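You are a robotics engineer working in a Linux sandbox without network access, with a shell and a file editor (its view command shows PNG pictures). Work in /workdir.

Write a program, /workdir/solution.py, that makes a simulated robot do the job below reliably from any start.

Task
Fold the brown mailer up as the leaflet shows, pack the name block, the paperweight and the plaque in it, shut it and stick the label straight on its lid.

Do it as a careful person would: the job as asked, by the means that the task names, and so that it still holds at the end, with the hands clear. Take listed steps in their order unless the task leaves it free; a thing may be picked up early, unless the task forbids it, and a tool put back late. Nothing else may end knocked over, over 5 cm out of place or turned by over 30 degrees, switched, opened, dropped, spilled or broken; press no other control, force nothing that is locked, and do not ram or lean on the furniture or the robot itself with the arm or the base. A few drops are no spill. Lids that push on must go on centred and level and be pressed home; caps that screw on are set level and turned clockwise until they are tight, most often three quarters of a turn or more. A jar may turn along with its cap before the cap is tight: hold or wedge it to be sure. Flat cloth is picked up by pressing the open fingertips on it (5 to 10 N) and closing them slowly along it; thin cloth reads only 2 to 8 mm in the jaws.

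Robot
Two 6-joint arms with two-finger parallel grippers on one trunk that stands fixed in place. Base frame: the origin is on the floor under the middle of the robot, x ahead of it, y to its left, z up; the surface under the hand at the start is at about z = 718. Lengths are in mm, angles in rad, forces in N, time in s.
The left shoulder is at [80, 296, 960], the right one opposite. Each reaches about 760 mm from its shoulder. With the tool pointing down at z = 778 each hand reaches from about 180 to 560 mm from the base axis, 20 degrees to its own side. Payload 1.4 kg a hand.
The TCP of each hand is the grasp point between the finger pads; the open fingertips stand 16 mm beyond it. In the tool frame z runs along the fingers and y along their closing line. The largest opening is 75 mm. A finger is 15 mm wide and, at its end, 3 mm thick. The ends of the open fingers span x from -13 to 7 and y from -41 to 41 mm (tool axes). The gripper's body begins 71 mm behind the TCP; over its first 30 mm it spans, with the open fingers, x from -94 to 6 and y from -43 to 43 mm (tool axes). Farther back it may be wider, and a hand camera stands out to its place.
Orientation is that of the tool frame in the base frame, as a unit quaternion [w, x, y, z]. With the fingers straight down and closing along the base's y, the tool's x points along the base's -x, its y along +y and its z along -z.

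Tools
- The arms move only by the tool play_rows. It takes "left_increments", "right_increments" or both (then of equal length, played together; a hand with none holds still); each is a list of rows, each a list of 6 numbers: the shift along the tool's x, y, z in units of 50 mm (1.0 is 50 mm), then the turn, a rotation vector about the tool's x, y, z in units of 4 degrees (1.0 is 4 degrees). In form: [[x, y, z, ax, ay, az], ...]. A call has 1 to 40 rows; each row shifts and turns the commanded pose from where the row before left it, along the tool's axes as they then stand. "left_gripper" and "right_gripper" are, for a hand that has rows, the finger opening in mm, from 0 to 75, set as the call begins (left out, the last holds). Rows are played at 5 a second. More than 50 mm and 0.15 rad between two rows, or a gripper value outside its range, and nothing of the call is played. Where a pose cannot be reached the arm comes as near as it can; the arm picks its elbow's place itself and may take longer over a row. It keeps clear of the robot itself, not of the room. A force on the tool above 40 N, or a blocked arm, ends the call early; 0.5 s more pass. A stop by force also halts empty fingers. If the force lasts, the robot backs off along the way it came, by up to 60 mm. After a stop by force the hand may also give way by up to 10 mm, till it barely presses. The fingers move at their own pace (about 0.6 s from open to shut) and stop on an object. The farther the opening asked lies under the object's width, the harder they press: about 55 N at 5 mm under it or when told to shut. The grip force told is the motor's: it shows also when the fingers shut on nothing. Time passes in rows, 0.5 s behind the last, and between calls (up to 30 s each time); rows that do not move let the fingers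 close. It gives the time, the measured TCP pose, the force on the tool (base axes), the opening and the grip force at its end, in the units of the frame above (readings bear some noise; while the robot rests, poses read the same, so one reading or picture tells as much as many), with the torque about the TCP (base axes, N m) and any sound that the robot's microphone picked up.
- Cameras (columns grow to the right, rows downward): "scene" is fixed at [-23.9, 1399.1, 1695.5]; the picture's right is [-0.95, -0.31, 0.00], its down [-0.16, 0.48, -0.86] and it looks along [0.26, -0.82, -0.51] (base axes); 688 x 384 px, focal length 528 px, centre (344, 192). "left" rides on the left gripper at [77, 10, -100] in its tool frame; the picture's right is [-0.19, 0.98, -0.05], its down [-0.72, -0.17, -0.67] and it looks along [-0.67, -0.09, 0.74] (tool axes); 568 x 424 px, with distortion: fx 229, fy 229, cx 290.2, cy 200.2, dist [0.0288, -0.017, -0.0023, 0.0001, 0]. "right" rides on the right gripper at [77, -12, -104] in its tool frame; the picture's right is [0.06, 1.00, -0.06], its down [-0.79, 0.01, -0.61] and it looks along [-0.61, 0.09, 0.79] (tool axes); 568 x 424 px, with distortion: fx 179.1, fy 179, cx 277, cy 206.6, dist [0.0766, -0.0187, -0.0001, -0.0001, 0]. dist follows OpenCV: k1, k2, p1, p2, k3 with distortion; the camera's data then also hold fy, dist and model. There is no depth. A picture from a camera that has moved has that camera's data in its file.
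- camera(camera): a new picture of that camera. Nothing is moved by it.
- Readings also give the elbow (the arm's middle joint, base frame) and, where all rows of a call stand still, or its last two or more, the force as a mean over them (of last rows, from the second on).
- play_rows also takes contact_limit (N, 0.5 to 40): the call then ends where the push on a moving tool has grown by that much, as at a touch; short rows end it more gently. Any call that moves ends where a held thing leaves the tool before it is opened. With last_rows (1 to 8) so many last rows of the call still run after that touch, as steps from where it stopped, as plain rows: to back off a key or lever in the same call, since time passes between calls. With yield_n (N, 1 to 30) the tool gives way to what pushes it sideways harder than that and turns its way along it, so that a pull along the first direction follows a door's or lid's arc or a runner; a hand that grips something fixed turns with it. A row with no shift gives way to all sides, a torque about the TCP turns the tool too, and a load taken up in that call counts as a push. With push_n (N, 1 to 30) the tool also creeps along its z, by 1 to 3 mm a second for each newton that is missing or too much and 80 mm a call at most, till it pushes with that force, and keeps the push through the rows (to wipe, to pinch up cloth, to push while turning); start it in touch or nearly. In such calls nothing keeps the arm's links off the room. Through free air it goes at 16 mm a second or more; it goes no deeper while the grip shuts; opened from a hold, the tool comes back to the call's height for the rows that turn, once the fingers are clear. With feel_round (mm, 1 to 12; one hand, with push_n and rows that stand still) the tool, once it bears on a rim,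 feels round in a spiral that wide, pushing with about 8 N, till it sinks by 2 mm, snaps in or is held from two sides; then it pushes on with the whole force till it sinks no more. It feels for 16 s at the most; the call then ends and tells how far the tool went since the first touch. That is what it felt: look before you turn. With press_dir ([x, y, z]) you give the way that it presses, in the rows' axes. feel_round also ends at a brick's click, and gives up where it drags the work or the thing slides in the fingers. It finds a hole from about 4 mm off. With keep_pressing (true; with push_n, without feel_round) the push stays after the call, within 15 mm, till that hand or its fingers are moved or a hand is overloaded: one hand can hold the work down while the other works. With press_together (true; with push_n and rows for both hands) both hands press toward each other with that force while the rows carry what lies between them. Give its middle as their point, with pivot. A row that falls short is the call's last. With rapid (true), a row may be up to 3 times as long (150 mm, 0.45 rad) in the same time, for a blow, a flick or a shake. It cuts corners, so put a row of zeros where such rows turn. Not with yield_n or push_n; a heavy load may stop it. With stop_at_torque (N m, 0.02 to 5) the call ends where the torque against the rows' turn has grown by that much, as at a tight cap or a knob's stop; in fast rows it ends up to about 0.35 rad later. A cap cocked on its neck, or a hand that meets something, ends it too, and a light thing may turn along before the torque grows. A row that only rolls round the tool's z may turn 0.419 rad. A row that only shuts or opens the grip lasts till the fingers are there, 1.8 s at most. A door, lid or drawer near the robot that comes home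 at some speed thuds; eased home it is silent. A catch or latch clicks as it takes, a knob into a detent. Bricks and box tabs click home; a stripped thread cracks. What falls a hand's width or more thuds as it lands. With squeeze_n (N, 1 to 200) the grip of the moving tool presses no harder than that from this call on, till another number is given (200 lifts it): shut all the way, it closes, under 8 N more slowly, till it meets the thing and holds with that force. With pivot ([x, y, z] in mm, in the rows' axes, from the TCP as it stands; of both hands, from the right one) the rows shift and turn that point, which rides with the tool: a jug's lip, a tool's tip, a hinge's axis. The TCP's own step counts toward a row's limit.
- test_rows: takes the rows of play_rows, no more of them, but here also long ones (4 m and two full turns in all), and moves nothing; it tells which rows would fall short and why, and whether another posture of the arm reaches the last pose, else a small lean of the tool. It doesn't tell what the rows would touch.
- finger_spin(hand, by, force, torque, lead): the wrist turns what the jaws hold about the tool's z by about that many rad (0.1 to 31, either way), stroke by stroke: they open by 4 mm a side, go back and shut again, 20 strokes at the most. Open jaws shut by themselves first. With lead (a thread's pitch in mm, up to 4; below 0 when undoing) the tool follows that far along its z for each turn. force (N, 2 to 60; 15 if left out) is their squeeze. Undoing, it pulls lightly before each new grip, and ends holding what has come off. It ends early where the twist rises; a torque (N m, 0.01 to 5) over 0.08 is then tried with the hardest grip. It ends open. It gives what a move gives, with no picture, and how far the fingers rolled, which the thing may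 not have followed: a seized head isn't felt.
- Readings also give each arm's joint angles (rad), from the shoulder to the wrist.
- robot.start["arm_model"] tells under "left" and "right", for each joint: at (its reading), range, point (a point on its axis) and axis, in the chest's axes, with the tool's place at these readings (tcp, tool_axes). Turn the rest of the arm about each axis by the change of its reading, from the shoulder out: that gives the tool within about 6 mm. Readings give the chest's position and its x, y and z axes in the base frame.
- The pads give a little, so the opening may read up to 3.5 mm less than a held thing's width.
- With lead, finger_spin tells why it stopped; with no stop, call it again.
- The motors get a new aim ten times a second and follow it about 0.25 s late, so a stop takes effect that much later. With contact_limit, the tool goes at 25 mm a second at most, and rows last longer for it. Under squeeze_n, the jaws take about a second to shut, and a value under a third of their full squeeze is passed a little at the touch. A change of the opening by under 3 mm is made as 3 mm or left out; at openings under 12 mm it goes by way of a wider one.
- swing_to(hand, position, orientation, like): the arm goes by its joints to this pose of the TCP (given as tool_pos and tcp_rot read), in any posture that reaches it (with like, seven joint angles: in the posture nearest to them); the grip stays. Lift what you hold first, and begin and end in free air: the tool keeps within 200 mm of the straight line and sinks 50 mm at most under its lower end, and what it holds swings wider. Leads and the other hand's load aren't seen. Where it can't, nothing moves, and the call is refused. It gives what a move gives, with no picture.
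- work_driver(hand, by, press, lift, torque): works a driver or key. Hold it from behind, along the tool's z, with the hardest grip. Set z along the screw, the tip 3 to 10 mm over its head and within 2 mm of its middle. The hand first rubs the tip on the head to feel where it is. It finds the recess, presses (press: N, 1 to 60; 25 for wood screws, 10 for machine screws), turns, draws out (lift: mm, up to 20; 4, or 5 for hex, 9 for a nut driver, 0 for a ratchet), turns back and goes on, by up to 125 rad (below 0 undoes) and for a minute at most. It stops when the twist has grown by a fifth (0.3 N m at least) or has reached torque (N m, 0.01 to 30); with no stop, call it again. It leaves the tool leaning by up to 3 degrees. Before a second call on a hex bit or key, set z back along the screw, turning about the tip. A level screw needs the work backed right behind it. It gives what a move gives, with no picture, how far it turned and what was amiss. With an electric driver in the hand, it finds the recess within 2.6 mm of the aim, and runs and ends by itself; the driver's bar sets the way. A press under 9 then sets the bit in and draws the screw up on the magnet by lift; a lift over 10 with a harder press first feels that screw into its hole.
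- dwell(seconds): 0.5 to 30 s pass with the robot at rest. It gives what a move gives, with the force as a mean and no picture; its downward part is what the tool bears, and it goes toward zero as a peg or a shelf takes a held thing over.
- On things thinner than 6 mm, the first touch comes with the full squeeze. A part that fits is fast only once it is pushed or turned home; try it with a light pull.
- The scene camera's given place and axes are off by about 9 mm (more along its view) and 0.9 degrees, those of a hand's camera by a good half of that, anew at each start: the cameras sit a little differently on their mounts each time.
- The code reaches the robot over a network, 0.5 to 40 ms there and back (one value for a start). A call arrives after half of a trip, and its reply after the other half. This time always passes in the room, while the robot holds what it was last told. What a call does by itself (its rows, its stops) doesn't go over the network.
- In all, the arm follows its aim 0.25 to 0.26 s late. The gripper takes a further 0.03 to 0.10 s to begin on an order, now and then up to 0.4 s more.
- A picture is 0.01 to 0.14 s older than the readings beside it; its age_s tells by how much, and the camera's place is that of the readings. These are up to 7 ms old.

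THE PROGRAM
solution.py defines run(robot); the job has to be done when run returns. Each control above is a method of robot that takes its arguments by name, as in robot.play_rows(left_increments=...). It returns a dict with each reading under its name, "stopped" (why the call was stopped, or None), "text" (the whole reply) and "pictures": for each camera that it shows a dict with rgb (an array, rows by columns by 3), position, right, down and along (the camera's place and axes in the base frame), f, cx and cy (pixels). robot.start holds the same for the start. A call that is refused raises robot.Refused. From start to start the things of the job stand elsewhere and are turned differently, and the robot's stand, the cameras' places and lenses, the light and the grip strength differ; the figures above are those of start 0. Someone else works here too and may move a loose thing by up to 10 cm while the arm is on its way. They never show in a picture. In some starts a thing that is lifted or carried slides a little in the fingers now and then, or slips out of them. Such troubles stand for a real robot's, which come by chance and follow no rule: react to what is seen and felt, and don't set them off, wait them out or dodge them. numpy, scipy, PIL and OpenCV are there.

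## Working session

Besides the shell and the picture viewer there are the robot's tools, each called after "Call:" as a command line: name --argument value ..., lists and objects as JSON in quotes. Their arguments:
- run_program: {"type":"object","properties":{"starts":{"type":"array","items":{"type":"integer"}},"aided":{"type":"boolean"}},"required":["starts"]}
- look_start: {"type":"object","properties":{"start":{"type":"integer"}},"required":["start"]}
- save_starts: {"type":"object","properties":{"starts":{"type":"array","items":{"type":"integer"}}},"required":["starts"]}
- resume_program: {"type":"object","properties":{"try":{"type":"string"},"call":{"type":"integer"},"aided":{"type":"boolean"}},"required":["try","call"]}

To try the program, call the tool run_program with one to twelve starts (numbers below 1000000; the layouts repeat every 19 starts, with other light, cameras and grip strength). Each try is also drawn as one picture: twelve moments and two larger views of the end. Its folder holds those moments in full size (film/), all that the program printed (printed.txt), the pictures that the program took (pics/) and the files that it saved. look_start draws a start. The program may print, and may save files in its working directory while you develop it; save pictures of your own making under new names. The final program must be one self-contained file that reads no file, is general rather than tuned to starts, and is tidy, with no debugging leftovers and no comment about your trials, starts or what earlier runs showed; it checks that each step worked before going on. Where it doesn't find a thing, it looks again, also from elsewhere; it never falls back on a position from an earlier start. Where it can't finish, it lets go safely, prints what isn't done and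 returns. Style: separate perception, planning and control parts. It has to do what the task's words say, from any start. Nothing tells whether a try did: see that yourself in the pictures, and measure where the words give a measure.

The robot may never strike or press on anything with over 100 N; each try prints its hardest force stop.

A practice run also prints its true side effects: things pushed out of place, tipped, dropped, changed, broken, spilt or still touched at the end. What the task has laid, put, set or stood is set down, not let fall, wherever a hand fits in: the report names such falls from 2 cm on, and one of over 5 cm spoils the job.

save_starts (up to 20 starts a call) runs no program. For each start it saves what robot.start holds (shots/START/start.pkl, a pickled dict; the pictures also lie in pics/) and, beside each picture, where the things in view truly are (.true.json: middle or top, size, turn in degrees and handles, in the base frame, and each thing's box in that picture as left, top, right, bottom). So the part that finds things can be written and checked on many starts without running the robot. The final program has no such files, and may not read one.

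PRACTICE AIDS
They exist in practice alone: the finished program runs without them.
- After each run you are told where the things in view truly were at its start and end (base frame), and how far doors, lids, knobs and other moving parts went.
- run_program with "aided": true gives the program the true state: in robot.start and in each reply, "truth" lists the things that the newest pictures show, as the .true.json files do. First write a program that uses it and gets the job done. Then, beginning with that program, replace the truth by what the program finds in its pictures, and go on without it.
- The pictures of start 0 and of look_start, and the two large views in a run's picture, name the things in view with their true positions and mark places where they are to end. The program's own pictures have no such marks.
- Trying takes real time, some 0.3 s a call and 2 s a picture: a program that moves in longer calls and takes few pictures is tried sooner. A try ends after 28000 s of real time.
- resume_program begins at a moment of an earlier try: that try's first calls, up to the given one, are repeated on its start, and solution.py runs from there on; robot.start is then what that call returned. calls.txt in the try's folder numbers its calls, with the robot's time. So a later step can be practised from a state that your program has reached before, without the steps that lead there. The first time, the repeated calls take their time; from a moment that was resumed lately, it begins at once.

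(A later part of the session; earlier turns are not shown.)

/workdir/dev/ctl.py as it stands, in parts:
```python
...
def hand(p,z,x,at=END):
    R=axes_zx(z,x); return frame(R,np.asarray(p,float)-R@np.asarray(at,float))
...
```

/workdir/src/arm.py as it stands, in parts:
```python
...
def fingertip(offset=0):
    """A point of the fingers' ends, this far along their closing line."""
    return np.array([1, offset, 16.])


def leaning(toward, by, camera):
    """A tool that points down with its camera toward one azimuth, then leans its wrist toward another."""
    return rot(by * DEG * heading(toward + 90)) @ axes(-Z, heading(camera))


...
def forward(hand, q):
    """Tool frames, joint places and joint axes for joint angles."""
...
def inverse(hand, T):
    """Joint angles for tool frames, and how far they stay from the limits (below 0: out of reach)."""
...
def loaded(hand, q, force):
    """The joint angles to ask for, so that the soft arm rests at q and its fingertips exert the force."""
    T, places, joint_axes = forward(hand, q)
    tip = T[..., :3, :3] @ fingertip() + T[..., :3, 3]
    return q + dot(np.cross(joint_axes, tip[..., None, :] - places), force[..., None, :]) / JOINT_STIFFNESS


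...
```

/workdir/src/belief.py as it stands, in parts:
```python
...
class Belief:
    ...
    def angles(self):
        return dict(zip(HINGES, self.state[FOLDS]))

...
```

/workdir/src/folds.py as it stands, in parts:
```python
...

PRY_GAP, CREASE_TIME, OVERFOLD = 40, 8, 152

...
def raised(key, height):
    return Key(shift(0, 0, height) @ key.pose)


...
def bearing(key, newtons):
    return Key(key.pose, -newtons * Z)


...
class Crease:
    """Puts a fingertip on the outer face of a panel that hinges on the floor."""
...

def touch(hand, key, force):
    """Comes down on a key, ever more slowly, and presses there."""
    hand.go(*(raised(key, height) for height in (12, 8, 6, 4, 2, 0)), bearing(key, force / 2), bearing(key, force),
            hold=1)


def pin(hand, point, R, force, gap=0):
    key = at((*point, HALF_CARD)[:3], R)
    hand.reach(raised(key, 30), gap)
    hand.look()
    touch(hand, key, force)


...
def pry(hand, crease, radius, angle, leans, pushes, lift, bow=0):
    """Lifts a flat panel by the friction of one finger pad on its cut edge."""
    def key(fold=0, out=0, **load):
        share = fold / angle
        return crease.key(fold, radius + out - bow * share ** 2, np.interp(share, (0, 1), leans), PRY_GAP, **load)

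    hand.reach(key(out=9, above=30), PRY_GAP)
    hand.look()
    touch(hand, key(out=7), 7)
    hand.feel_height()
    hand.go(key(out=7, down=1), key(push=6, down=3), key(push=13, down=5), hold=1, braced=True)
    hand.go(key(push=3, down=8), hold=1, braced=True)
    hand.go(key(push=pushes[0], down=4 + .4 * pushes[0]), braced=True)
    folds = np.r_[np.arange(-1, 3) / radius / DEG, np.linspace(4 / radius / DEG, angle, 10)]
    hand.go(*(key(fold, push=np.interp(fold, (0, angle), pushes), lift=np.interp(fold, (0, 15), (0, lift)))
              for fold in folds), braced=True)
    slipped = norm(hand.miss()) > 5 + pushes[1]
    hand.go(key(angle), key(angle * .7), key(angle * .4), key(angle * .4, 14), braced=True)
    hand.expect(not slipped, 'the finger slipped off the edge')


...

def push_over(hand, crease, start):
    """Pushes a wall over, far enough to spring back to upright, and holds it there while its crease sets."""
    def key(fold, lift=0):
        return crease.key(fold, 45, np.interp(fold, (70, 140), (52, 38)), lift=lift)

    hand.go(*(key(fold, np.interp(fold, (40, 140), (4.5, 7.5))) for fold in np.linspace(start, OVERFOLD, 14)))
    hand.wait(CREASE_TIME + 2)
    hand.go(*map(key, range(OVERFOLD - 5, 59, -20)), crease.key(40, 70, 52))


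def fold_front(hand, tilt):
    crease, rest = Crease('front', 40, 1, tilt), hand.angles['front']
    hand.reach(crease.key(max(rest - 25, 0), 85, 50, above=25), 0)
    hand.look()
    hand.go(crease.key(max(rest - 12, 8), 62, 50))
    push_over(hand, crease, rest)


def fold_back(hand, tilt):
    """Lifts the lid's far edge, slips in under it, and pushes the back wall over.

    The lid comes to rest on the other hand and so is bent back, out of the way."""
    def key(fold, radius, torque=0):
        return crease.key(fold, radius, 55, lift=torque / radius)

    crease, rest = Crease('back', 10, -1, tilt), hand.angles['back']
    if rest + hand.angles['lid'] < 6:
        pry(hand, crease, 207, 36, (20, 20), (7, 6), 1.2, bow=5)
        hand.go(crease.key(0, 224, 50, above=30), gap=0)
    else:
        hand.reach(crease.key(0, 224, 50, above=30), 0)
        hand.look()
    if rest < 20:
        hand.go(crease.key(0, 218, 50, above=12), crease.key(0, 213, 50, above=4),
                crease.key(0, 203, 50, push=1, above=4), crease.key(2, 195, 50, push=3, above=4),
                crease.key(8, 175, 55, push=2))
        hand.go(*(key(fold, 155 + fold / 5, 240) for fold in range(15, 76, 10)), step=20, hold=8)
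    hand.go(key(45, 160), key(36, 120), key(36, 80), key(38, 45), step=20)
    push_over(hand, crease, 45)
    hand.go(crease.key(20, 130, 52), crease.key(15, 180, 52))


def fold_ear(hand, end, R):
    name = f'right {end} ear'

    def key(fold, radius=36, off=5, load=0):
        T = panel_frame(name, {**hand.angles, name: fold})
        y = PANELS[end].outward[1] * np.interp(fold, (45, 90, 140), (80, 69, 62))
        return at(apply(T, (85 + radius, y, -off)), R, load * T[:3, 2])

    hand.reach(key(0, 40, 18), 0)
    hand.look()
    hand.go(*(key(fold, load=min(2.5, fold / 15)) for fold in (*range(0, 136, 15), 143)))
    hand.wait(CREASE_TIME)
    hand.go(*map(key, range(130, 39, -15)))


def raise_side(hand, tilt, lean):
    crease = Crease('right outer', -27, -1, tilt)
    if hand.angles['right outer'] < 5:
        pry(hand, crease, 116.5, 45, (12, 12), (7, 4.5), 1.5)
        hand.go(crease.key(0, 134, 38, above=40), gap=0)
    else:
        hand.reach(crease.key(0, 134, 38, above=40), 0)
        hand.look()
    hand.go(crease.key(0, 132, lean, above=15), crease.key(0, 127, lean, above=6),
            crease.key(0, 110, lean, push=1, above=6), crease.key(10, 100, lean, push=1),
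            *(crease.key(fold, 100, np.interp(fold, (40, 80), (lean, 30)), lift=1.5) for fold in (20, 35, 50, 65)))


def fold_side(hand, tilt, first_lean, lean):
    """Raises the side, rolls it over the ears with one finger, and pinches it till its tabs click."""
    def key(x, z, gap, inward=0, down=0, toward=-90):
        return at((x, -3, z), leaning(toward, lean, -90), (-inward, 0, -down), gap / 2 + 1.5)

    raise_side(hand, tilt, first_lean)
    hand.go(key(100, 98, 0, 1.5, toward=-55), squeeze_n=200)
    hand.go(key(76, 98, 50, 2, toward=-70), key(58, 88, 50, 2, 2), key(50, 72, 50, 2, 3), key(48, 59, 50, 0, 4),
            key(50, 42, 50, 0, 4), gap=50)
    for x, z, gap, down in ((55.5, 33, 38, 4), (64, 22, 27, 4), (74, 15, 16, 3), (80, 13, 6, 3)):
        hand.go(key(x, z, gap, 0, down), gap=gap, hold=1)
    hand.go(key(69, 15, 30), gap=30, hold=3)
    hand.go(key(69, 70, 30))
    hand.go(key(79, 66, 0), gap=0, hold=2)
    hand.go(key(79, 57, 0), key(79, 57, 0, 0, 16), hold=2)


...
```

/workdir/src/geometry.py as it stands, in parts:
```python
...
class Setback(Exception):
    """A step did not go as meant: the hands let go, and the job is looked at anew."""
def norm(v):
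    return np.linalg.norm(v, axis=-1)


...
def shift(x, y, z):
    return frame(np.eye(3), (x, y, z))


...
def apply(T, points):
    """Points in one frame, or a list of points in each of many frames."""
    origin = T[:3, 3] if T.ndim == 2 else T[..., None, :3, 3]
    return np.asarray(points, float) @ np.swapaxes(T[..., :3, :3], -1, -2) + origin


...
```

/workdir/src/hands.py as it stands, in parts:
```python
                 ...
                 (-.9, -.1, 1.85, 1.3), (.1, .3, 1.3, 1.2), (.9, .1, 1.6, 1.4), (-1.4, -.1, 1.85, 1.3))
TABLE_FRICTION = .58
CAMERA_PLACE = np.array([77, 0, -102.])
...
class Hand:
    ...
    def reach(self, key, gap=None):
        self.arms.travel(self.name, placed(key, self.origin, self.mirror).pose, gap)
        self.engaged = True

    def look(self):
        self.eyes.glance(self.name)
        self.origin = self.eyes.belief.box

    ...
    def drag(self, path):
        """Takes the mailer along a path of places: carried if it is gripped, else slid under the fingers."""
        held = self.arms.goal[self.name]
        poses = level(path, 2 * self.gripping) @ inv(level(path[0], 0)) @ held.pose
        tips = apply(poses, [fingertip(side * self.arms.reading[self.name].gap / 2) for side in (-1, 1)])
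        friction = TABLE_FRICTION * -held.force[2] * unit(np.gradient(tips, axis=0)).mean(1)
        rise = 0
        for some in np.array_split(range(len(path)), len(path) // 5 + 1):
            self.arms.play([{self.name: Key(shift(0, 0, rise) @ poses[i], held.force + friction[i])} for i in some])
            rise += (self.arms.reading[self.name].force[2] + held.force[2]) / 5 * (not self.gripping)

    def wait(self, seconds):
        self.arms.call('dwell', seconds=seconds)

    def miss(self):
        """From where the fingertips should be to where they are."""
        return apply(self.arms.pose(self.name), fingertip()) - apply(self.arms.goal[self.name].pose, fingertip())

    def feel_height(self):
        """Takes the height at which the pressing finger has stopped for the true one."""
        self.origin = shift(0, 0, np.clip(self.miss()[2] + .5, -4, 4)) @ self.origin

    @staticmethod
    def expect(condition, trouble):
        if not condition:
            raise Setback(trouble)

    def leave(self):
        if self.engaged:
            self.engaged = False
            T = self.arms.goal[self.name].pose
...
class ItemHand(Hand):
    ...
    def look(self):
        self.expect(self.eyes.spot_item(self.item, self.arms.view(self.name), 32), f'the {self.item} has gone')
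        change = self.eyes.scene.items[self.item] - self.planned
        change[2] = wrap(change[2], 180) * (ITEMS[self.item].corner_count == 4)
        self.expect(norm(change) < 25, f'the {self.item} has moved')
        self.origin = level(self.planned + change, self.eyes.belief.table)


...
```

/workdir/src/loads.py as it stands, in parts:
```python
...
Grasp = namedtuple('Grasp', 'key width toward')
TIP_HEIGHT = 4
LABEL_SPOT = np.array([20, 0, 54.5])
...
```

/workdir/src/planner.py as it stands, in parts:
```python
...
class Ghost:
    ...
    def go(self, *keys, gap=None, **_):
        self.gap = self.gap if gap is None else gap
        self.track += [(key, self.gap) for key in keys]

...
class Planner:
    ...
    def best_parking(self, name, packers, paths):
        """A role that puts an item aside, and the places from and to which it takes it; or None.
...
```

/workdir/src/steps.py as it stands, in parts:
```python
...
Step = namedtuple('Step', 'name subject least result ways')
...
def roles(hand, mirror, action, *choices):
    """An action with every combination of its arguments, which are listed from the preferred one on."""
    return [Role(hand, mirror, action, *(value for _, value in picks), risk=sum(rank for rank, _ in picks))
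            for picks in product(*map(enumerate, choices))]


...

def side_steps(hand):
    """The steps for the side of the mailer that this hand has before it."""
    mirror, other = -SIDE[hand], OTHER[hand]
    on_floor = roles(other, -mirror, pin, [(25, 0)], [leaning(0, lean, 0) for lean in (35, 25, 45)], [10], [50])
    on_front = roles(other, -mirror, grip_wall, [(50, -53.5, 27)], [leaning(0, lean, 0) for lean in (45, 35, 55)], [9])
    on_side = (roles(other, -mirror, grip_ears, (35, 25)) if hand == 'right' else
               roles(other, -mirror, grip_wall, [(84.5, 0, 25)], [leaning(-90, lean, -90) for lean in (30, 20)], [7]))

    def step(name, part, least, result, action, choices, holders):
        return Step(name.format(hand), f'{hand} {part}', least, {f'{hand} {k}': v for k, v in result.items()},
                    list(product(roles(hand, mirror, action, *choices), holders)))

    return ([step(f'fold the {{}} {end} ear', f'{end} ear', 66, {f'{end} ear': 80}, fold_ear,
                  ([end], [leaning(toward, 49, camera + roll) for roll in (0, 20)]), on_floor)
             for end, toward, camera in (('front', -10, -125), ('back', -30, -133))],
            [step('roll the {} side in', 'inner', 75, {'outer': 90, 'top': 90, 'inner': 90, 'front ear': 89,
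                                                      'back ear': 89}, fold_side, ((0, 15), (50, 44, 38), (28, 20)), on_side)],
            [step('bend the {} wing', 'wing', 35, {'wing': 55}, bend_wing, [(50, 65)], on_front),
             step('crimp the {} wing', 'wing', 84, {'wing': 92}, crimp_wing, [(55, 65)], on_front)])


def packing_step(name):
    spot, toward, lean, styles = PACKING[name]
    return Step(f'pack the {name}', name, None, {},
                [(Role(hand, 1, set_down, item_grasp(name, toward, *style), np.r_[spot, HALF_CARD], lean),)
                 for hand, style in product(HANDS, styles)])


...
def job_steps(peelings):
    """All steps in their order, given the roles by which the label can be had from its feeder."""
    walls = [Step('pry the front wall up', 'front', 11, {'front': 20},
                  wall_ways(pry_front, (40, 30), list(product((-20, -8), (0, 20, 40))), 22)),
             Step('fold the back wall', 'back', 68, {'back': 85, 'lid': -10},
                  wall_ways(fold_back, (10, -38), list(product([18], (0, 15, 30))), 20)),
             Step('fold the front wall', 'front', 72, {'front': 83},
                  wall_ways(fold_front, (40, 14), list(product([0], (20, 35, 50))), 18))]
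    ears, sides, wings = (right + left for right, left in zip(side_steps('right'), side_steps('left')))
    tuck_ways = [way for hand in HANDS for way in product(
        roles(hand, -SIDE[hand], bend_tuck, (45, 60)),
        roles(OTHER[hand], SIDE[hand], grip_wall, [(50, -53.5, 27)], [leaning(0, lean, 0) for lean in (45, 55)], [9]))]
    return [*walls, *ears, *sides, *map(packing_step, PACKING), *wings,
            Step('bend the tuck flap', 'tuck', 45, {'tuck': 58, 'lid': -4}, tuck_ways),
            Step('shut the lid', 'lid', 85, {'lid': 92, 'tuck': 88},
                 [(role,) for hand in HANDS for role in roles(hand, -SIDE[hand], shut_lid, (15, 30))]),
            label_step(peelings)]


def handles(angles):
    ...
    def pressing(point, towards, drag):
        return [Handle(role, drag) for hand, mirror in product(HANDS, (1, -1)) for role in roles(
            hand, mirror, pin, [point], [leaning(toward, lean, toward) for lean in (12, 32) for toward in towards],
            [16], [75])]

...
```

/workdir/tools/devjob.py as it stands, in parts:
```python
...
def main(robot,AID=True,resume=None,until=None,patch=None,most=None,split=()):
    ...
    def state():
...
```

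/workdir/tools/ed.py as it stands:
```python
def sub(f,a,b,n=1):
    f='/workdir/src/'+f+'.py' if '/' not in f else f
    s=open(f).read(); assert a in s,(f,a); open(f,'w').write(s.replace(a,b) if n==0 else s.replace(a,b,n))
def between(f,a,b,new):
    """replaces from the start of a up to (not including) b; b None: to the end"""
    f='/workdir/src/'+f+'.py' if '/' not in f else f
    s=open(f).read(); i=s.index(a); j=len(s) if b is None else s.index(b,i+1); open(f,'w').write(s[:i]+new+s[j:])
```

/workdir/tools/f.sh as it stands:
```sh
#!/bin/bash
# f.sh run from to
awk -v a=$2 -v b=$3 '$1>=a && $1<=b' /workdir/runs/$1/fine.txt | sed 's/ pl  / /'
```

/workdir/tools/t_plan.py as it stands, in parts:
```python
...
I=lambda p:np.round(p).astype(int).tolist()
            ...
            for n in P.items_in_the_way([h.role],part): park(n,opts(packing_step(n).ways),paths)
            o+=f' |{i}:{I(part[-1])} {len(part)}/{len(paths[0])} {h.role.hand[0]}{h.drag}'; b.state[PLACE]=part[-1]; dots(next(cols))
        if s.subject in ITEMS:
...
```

```bash
cd /workdir; tools/f.sh 086_start46 126 142; echo; tools/f.sh 086_start45 173 184; echo; tools/f.sh 086_start41 144 152; echo; tools/f.sh 086_start43 76 82; tools/f.sh 086_start46 160 166
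```

```text
126 r[9,154,71] d[1,0,3] F[1,6,6] g0 b29 l19
127 r[10,122,44] d[0,-1,0] F[2,2,1] g0 b21 l39 t-0 y60
128 r[9,99,22] d[0,3,-3] F[1,5,3] g0 b30 l31 y63
129 r[9,80,38] d[1,-3,1] F[2,6,-2] g0 b56 l27
130 r[9,61,45] d[0,-3,2] F[0,4,-5] g0 b82
131 r[9,43,42] d[0,-3,1] F[3,7,3] g0 b106 l24
132 r[9,30,30] d[0,1,-2] F[2,8,6] g0 b129 l-6
133 r[10,24,22] d[1,2,1] F[-3,9,15] g0 b141 l-25 rbe-12 lbe-12
134 dw  rbe-16 lbe-16
135 r[9,25,26] d[0,1,1] F[0,4,3] g0 b139 l-21 rbe-11 lbe-11
136 r[8,36,35] d[0,1,-1] F[-4,-1,-2] g0 b120 l-3 rbe-4 lbe-4
137 r[8,49,41] d[0,0,-2] F[-3,-2,-2] g0 b100
138 r[9,64,42] d[0,0,-1] F[-4,-3,-2] g0 b83
139 r[8,79,39] d[-1,0,0] F[4,1,2] g0
140 r[9,115,42] d[1,0,-1] F[-3,-2,-2] g0
141 r[10,182,42] d[2,-1,1] F[-3,-1,-3] g0
142 r[9,234,42] d[0,0,-1] F[1,0,0] g0

173 r[9,99,167] d[-2,-1,2] F[1,2,-1] g0 b66
174 r[7,170,113] d[-3,2,0] F[3,0,2] g0 b42 l6
175 r[9,152,78] d[-2,0,8] F[3,9,9] g0 b14 l43 t-6
176 r[9,119,46] d[-2,-1,0] F[0,1,3] g0 b26 l35 t-0
177 r[10,98,27] d[-4,4,0] F[0,4,3] g0 b35 l29 y11
178 r[11,80,43] d[-3,-1,3] F[-1,3,-6] g0 b60 l27
179 r[11,60,49] d[-2,-3,4] F[-1,4,-3] g0 b86
180 r[12,43,43] d[-1,-1,-1] F[2,7,2] g0 b107 l17
181 r[14,33,28] d[2,5,-5] F[0,7,4] g0 b130 l-15
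182 r[13,29,24] d[1,8,0] F[3,6,7] g0 b142 l-29 rbe-14 lbe-14
183 r[13,28,24] d[0,0,0] F[3,7,9] g0
184 r[31,46,74] d[3,1,-6] F[-2,-2,-2] g0 b100 l-1 rbe-2

144 l[-7,156,78] d[3,3,9] F[-4,9,8] g0 b20 l32
145 l[-9,119,52] d[1,-2,6] F[0,3,3] g0 b14 l64 t-26
146 l[-5,101,26] d[5,9,-1] F[-5,9,6] g0 b30 l41
147 l[-6,74,51] d[5,-4,12] F[3,8,3] g0 b69 l39
148 l[-6,54,55] d[4,-6,10] F[4,6,3] g0 b91
149 l[-6,35,51] d[4,-7,8] F[4,4,3] g0 b113 l14 t-46
150 l[-8,19,37] d[2,-6,4] F[-1,2,6] g0 b135 l-20 t-34 lbe-2
151 l[-9,14,29] d[1,-4,6] F[-4,9,16] g0 b143 l-27 lbe-16
152 dw  b146 l-32 t-28 rbe-28 lbe-28

77 r[115,-2,0] d[0,-2,-1] F[-1,1,20] g75
78 r[113,-9,0] d[-3,-5,-1] F[2,7,15] g75 x417 y59 yaw-138
79 r[112,-13,0] d[-7,-8,-1] F[3,7,13] g75 x413 y90 yaw-149
80 r[109,-16,0] d[-10,-9,-1] F[5,7,13] g75 x421 y115 yaw-159
81 r[105,-19,-1] d[-11,-8,-1] F[7,10,15] g75 rfe-2 x435 y139 yaw-167
82 r[108,-16,2] d[-4,-3,2] F[-5,-5,0] g75 x431
160 l[39,-81,33] d[-1,6,5] F[5,-1,-1] g0 f51
161 l[40,-64,43] d[0,4,2] F[-4,-6,-2] g0 f76
162 l[40,-42,42] d[0,4,0] F[-4,-4,-1] g0 f104
163 l[40,-22,31] d[0,4,-2] F[-5,-5,2] g0 f135
164 l[41,-17,23] d[1,-1,2] F[2,-9,15] g0 f143 rfe-16 lfe-16
165 dw  f147 rfe-30 lfe-30
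166 l[40,-18,26] d[0,0,2] F[-2,-1,1] g0 f143 rfe-23 lfe-23
```

```bash
cd /workdir; for r in runs/04[4-9]_start8 runs/05[0-6]_start8; do echo "$r: $(grep -c click $r/printed.txt) $(grep -v MARK $r/printed.txt | tail -1 | sed 's/.*box/box/' | cut -c1-190)"; done
```

```text
runs/044_start8: 0 box[-0 0 0] -90 t0 front=84 back=74 lid=-15 bearR=-1
runs/045_start8: 0 box[-0 0 0] -90 t0 bearR=85 front=72 back=59 fearR=81 bearL=-1
runs/046_start8: 0 box[-0 0 0] -90 t0 bearR=89 fearL=89 bearL=89 front=79 back=68 fearR=87
runs/047_start8: 0 box[-3 0 0] -90 t0 innerR=107 topR=33 outerR=89 fearR=89 bearR=89 fearL=89 bearL=88 front=74 back=70
runs/048_start8: 0 box[-0 0 0] -90 t0 outerR=89 topR=37 innerR=106
runs/049_start8: 0 box[-0 0 0] -90 t0 outerR=88 topR=60 innerR=92
runs/050_start8: 0 RuntimeError: stopped
runs/051_start8: 0 box[-0 0 0] -90 t0 topR=60 innerR=102
runs/052_start8: 0 box[4 -7 0] -86 t0 outerR=88 topR=53 innerR=102
runs/053_start8: 0 box[1 1 0] -90 t0 topR=54 innerR=105
runs/054_start8: 0 Refused: row 1 steps farther than a row can; nothing moved
runs/055_start8: 0 box[-0 1 0] -90 t0 fearL=90 bearL=88 outerR=89 topR=59 innerR=101
runs/056_start8: 0 box[1 2 0] -90 t0
```

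```bash
cd /workdir; for r in runs/05[7-9]_start8 runs/06[0-4]_start8; do echo "$r: $(grep -c click $r/printed.txt) $(grep -v MARK $r/printed.txt | tail -1 | sed 's/.*box/box/' | cut -c1-190)"; done; r=$(grep -l click runs/0[56]*_start8/printed.txt | head -2 | tail -1); echo $r; sed 's/ d\[[^]]*\]//g; s/box\[[^]]*\] -*[0-9]* t0//' $r | cut -c1-150 | head -60
```

```text
runs/057_start8: 1 box[7 14 0] -89 t0 bearL=89
runs/058_start8: 0 box[6 1 0] -90 t0
runs/059_start8: 0 (20, -2, 20, 12, 0, 0) g2.4 21 | 84 80 z16 F-0 | 93 87 z6 F15 | 92 87 z8 F2
runs/060_start8: 1 box[-0 0 0] -90 t0
runs/061_start8: 0 box[-0 0 0] -90 t0
runs/062_start8: 0 AssertionError
runs/063_start8: 1 box[3 -0 0] -90 t0
runs/064_start8: 0 box[2 5 0] -91 t0 lid=-3 tuck=48
runs/060_start8/printed.txt
101 held: l[-87.4 1.4 6] F[-1 -4 19] g3  front=87 back=87
outerR f-0 r119.3 z-1.5 [ 6. -1. 10.] | f46 r112.9 z80.3 [ 2.  1. -2.] lift 33.5 rest 9.4
108 under: r[187 -25.4 14.1] F[2 2 -2] g0  outerR=16
109 up: r[134.2 -26.7 89.3] F[1 0 -3] g0  outerR=58 topR=7 innerR=6
111 c: r[77.6 -3.6 40.2] F[2 -2 4] g50  fearR=89 outerR=88 topR=99 innerR=22
112 r55: r[74 -2.9 31.3] F[1 -1 3] g38  innerR=36
113 r64: r[78.7 -2.6 20.9] F[-0 -2 3] g27  innerR=57
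114 r74: r[82.9 -2.9 19] F[3 -7 23] g17  outerR=90 topR=78 innerR=90
   > 115 heard: click, click
115 r80: r[86.5 -2.5 16.7] F[-0 -5 22] g9  topR=80 innerR=100
116 open: r[88 -3.4 15.2] F[0 -1 -1] g30 
119 home: r[81.7 -5.4 55.3] F[1 -1 23] g0  topR=94 innerR=86
120 off: r[83.2 -4.8 74.9] F[1 0 -2] g0 
127 one: l[-84.7 4.7 71.9] F[2 -0 -2] g30 r[85.8 0.5 24] F[-1 0 8] g9  bearL=89
MARK one 127
outerL f1 r116.9 z1.1 [ 6. -0. 14.] | f50 r107.7 z81.8 [ 0. -1. -2.] lift 0.3 rest 0.3
132 under: l[-187.4 -26.5 14] F[-1 2 -2] g0 
133 up: l[-129.6 -28.5 90.3] F[1 3 -2] g0 
135 c: l[-82.7 -6.9 37.7] F[-0 -1 2] g50 
136 r55: l[-82.7 -7.2 29.4] F[-0 0 2] g38 
137 r64: l[-86.3 -8.1 17.5] F[1 1 0] g27 
138 r74: l[-88.6 -6.4 12.2] F[0 -1 2] g16 
139 r80: l[-88.8 -6.3 10.2] F[0 0 1] g6 
140 open: l[-86.2 -4.1 12.4] F[2 2 -1] g30 
143 home: l[-89.7 -11.9 45.5] F[-1 1 6] g0  front=89 fearL=86
144 off: l[-81 -3.8 73.6] F[0 0 -2] g0 
MARK two 145
```

```bash
cd /workdir; export OMP_NUM_THREADS=1; python - <<'E'
import sys; sys.path.insert(0,'tools')
from ed import *
between('folds','def touch(','def pin(','''def touch(hand, key, force):
    """Comes down on a key, ever more slowly, and presses there."""
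    light = min(force, 7)
    hand.go(*(raised(key, height) for height in (12, 8, 6, 4, 2, 0)), bearing(key, light / 2), bearing(key, light),
            hold=1)
    hand.feel_height()
    hand.go(bearing(key, (light + force) / 2), bearing(key, force))


''')
sub('folds','''    touch(hand, key(out=7), 7)
    hand.feel_height()
''','''    touch(hand, key(out=7), 7)
''')
sub('loads','''    hand.feel_height()
''','')
sub('loads','TIP_HEIGHT = 4','TIP_HEIGHT = 3')
between('hands','    def feel_height','    @staticmethod','''    def excess(self):
        """How much higher the hand should be, to press no harder than it is meant to."""
        key = self.arms.goal[self.name]
        pressed = forward(self.name, loaded(self.name, inverse(self.name, key.pose)[0], Z))[0]
        softness = apply(pressed - key.pose, fingertip())[2]
        return np.clip((self.arms.reading[self.name].force + key.force)[2] * min(softness, .3), -4, 4)

    def feel_height(self):
        self.origin = shift(0, 0, self.excess()) @ self.origin

''')
between('hands','    def excess','    def feel_height','''    def excess(self):
        """How much higher the hand should be, to press no harder than it is meant to."""
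        return np.clip((self.arms.reading[self.name].force + self.arms.goal[self.name].force)[2] * SOFTNESS, -4, 4)

''')
sub('hands','TABLE_FRICTION = .58','TABLE_FRICTION, SOFTNESS = .58, .25')
sub('hands',"rise += (self.arms.reading[self.name].force[2] + held.force[2]) / 5 * (not self.gripping)","rise += 0 if self.gripping else self.excess()")
between('folds','def push_over','def fold_front','''def push_over(hand, crease, start):
    """Pushes a wall over, far enough to spring back to upright, and holds it there while its crease sets."""
    def key(fold, lift=0):
        return crease.key(fold, 45, np.interp(fold, (70, 140), (52, 40)), lift=lift)

    hand.go(*(key(fold, np.interp(fold, (40, 140), (3.5, 6.5)))
              for fold in (*np.linspace(start, 130, 11), 136, 141, 145, 148, 150, 152)))
    hand.wait(2 * CREASE_TIME)
    hand.go(*map(key, range(145, 59, -20)), crease.key(40, 70, 52))


''')
sub('folds','PRY_GAP, CREASE_TIME, OVERFOLD = 40, 8, 152','PRY_GAP, CREASE_TIME = 40, 8')
between('folds','def fold_back','def fold_ear','''def fold_back(hand, tilt):
    """Lifts the lid's far edge, slips in under it, and pushes it up, each time from nearer to the floor.

    In the end the lid rests on the other hand, which bends it straight again."""
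    def key(fold, radius, torque=0):
        return crease.key(fold, radius, 55, lift=torque / radius)

    crease, rest = Crease('back', 10, -1, tilt), hand.angles['back']
    if rest + hand.angles['lid'] < 5:
        pry(hand, crease, 207, 36, (20, 20), (7, 6), 1.2, bow=5)
        hand.go(crease.key(0, 224, 50, above=30), gap=0)
    else:
        hand.reach(crease.key(0, 224, 50, above=30), 0)
        hand.look()
    if rest < 20:
        hand.go(crease.key(0, 218, 50, above=12), crease.key(0, 213, 50, above=4),
                crease.key(0, 203, 50, push=1, above=4), crease.key(2, 195, 50, push=3, above=4),
                crease.key(8, 182, 55, push=2))
        hand.go(*(key(fold, 178, 240) for fold in range(15, 86, 10)), step=20, hold=15)
        hand.go(key(60, 180), key(35, 180), key(12, 180))
    if rest < 45:
        hand.go(key(10, 125), *(key(fold, 118, 240) for fold in range(25, 106, 10)), step=20, hold=15)
        hand.go(key(75, 120), key(45, 120), key(20, 110))
    hand.go(key(30, 45), step=20)
    push_over(hand, crease, 45)
    hand.go(key(20, 130), key(15, 180))


''')
sub('folds','''    hand.reach(key(0, 40, 18), 0)
    hand.look()
    hand.go(*(key(fold, load=min(2.5, fold / 15)) for fold in (*range(0, 136, 15), 143)))''','''    hand.reach(key(rest, 40, 18), 0)
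    hand.look()
    hand.go(*(key(fold, load=min(2.5, (fold - rest) / 15)) for fold in (*np.arange(rest, 138, 15), 143)))''')
sub('folds',"""    name = f'right {end} ear'
""","""    name = f'right {end} ear'
    rest = min(hand.angles[name], 0)
""")
between('folds','def raise_side','    hand.go(key(100, 98','''def raise_side(hand, tilt, lean):
    crease = Crease('right outer', -27, -1, tilt)
    if hand.angles['right outer'] < 5:
        pry(hand, crease, 116.5, 45, (12, 12), (7, 4.5), 1.5)
        hand.go(crease.key(0, 134, 38, above=40), gap=0)
    else:
        hand.reach(crease.key(0, 134, 38, above=40), 0)
        hand.look()
    hand.go(crease.key(0, 132, lean, above=15), crease.key(0, 127, lean, above=6),
            crease.key(0, 110, lean, push=1, above=6), crease.key(10, 100, lean, push=1),
            *(crease.key(fold, 100, lean, lift=1.5) for fold in (20, 35, 50, 65, 80)), hold=10)
    hand.go(*(crease.key(fold, 102, lean) for fold in (60, 40, 22)), crease.key(20, 135, 30))


def fold_side(hand, tilt, lean):
    """Rolls the side over the ears with one finger, and pinches it till its tabs click."""
    def key(x, z, gap, inward=0, down=0, toward=-90):
        return at((x, -3, z), leaning(toward, lean, -90), (-inward, 0, -down), gap / 2 + 1.5)

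    crease = Crease('right outer', -27, -1, tilt)
    hand.reach(crease.key(20, 135, 30), 0)
    hand.look()
    hand.go(crease.key(18, 104, 35), *(crease.key(fold, 100, 35, lift=1.5) for fold in (35, 50, 65)))
''')
between('steps','def side_steps','def packing_step','''def side_steps(hand):
    """The steps for the side of the mailer that this hand has before it."""
    mirror, other = -SIDE[hand], OTHER[hand]
    on_floor = roles(other, -mirror, pin, [(25, 0)], [leaning(toward, lean, toward) for toward, lean in (
        (-15, 35), (-35, 35), (0, 35), (-15, 22), (-50, 25))], [16], [50])
    on_front = roles(other, -mirror, grip_wall, [(50, -53.5, 27)], [leaning(0, lean, 0) for lean in (45, 35, 55)], [9])
    on_side = (roles(other, -mirror, grip_ears, (35, 25)) if hand == 'right' else
               roles(other, -mirror, grip_wall, [(84.5, 0, 25)], [leaning(-90, lean, -90) for lean in (30, 20)], [7]))
    if FLOOR:
        on_side = on_floor

    def step(name, part, least, result, action, choices, holders):
        return Step(name.format(hand), f'{hand} {part}', least, {f'{hand} {k}': v for k, v in result.items()},
                    list(product(roles(hand, mirror, action, *choices), holders)))

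    rolled = dict.fromkeys(('outer', 'top', 'inner', 'front ear', 'back ear'), 90)
    return ([step(f'fold the {{}} {end} ear', f'{end} ear', 66, {f'{end} ear': 85}, fold_ear,
                  ([end], [leaning(toward, 49, camera + roll) for roll in (0, 20)]), on_floor)
             for end, toward, camera in (('front', -10, -125), ('back', -30, -133))],
            [step('raise the {} side', 'outer', 22, {'outer': 38}, raise_side, ((0, 15), (50, 44, 38)), on_floor)],
            [step('roll the {} side in', 'inner', 75, rolled, fold_side, ((0, 15), (28, 20)), on_side)],
            [step('bend the {} wing', 'wing', 35, {'wing': 55}, bend_wing, [(50, 65)], on_front),
             step('crimp the {} wing', 'wing', 84, {'wing': 92}, crimp_wing, [(55, 65)], on_front)])


FLOOR = False
''')
sub('steps','ears, sides, wings = (','ears, outsides, insides, wings = (')
sub('steps','*ears, *sides,','*ears, *outsides, *insides,')
sub('steps',"list(product([18], (0, 15, 30))), 20)","list(product([16], (0, 15, 30))), 20)")
sub('steps',"{'back': 85, 'lid': -10}","{'back': 85, 'lid': -3}")
sub('steps',"list(product([0], (20, 35, 50)))","list(product((4, 12), (20, 35, 50)))")
sub('steps',"[16], [75])]","[21], [75])]")
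E
cat > solution.py <<'E'
import sys; sys.path.insert(0,'/workdir/tools')
from devjob import main
import steps
def run(robot):
    m=[t for t in robot.start['truth'] if t['name']=='brown mailer'][0]; steps.FLOOR=m['centre'][1]>40
    main(robot,most=3)
E
(python tools/t_plan.py 0 > /tmp/p0.txt 2>&1 &) ; python tools/t_plan.py 1 2>&1 | cut -c1-330; sleep 20; cut -c1-330 /tmp/p0.txt
```

```text
Traceback (most recent call last):
  File "/workdir/tools/t_plan.py", line 31, in <module>
    for n in P.items_in_the_way([h.role],part): park(n,opts(packing_step(n).ways),paths)
                                                ~~~~^^^^^^^^^^^^^^^^^^^^^^^^^^^^^^^^^^^^
  File "/workdir/tools/t_plan.py", line 22, in park
    pk=P.best_parking(n,later,paths or [b.state[PLACE][None]]); sc.items[n]=pk[2]; o+=f' {n[:3]}>{pk[0].hand[0]}{I(sc.items[n][:2])}'; poly(im,sc.item_solids(),(0,200,200))
                                                                            ~~^^^
TypeError: 'NoneType' object is not subscriptable
```

```bash
cd /workdir; export OMP_NUM_THREADS=1; pkill -f t_plan; python - <<'E'
import sys; sys.path.insert(0,'tools')
from ed import *
sub('tools/t_plan.py',"        pk=P.best_parking(n,later,paths or [b.state[PLACE][None]]); sc","""        pk=P.best_parking(n,later,paths or [b.state[PLACE][None]])
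        if pk is None:
            o+=f' ({n[:3]} blocked)'
            for m in sorted(sc.items,key=lambda m:norm((sc.items[m]-sc.items[n])[:2]))[1:]:
                k=P.best_parking(m,opts(packing_step(m).ways),paths or [b.state[PLACE][None]])
                if k: sc.items[m]=k[2]
                pk=P.best_parking(n,later,paths or [b.state[PLACE][None]])
                if pk: break
            else: raise Setback('unreachable')
        sc""")
sub('tools/t_plan.py',"""o+=f' |{i}:{I(part[-1])} {len(part)}/{len(paths[0])} {h.role.hand[0]}{h.drag}'""","""o+=f' |{i}:{I(part[-1])}'""")
sub('tools/t_plan.py',"""o+=f' {n[:3]}>{pk[0].hand[0]}{I(sc.items[n][:2])}'""","""o+=f' {n[:2]}'""")
E
python tools/t_plan.py 0 > /tmp/p0.txt 2>&1 & python tools/t_plan.py 1 > /tmp/p1.txt 2>&1; wait; cut -c1-260 /tmp/p[01].txt
```

```text
Still running in the background as job /tmp/bash_jobs.1000/b7e9c6bb0ece (pid 10040).
```

```bash
cd /workdir; cut -c1-260 /tmp/p[01].txt
```

```text
start38 peel12 pa |0:[380,60,-180] |2:[460,-40,-130] |3:[380,-20,-90] L(0,1,42) 105
start39 peel4 pl pa |0:[320,140,-30] |3:[420,60,-80] L(20,-1,42) 101
start42 peel12 |0:[380,100,-10] |2:[380,160,-40] |3:[380,80,-90] !!there is no room to fold the right back ear 75
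start44 peel3 pl pa |0:[320,60,-30] na |2:[360,80,-40] |3:[420,60,-90] re pa |20:[420,60,-70] L(0,-1,42) 125
start48 peel1 na pl pa |0:[380,0,-180] |2:[454,-74,-143] |2:[480,-100,-130] |5:[400,-20,-90] L(45,-1,42) 115
start41 peel5 |2:[406,79,-33] (nam blocked) !!unreachable 82
start40 peel4 pa |1:[340,160,-10] |2:[360,300,-30] |3:[400,260,-90] |7:[440,300,-110] |8:[480,160,-80] |14:[460,140,-90] |16:[440,180,-60] L(0,-1,42) 50
start43 peel8 |1:[380,100,-180] |2:[480,0,-120] pa |5:[400,40,-90] re pl L(0,1,42) 97
start47 peel2 na pl pa |1:[400,-40,-10] |2:[470,30,-55] |3:[420,60,-90] s8 pl |20:[420,60,-70] L(20,-1,42) 98
start50 peel5 |2:[503,146,169] !!neither hand can move the mailer 58
start52 peel3 |1:[360,0,-170] |2:[460,-100,-130] |5:[420,-60,-100] |20:[420,-60,-80] L(0,-1,42) 84
start56 peel12 |1:[340,-60,-30] |2:[440,40,-50] pl |3:[380,80,-90] L(0,1,42) 100
```

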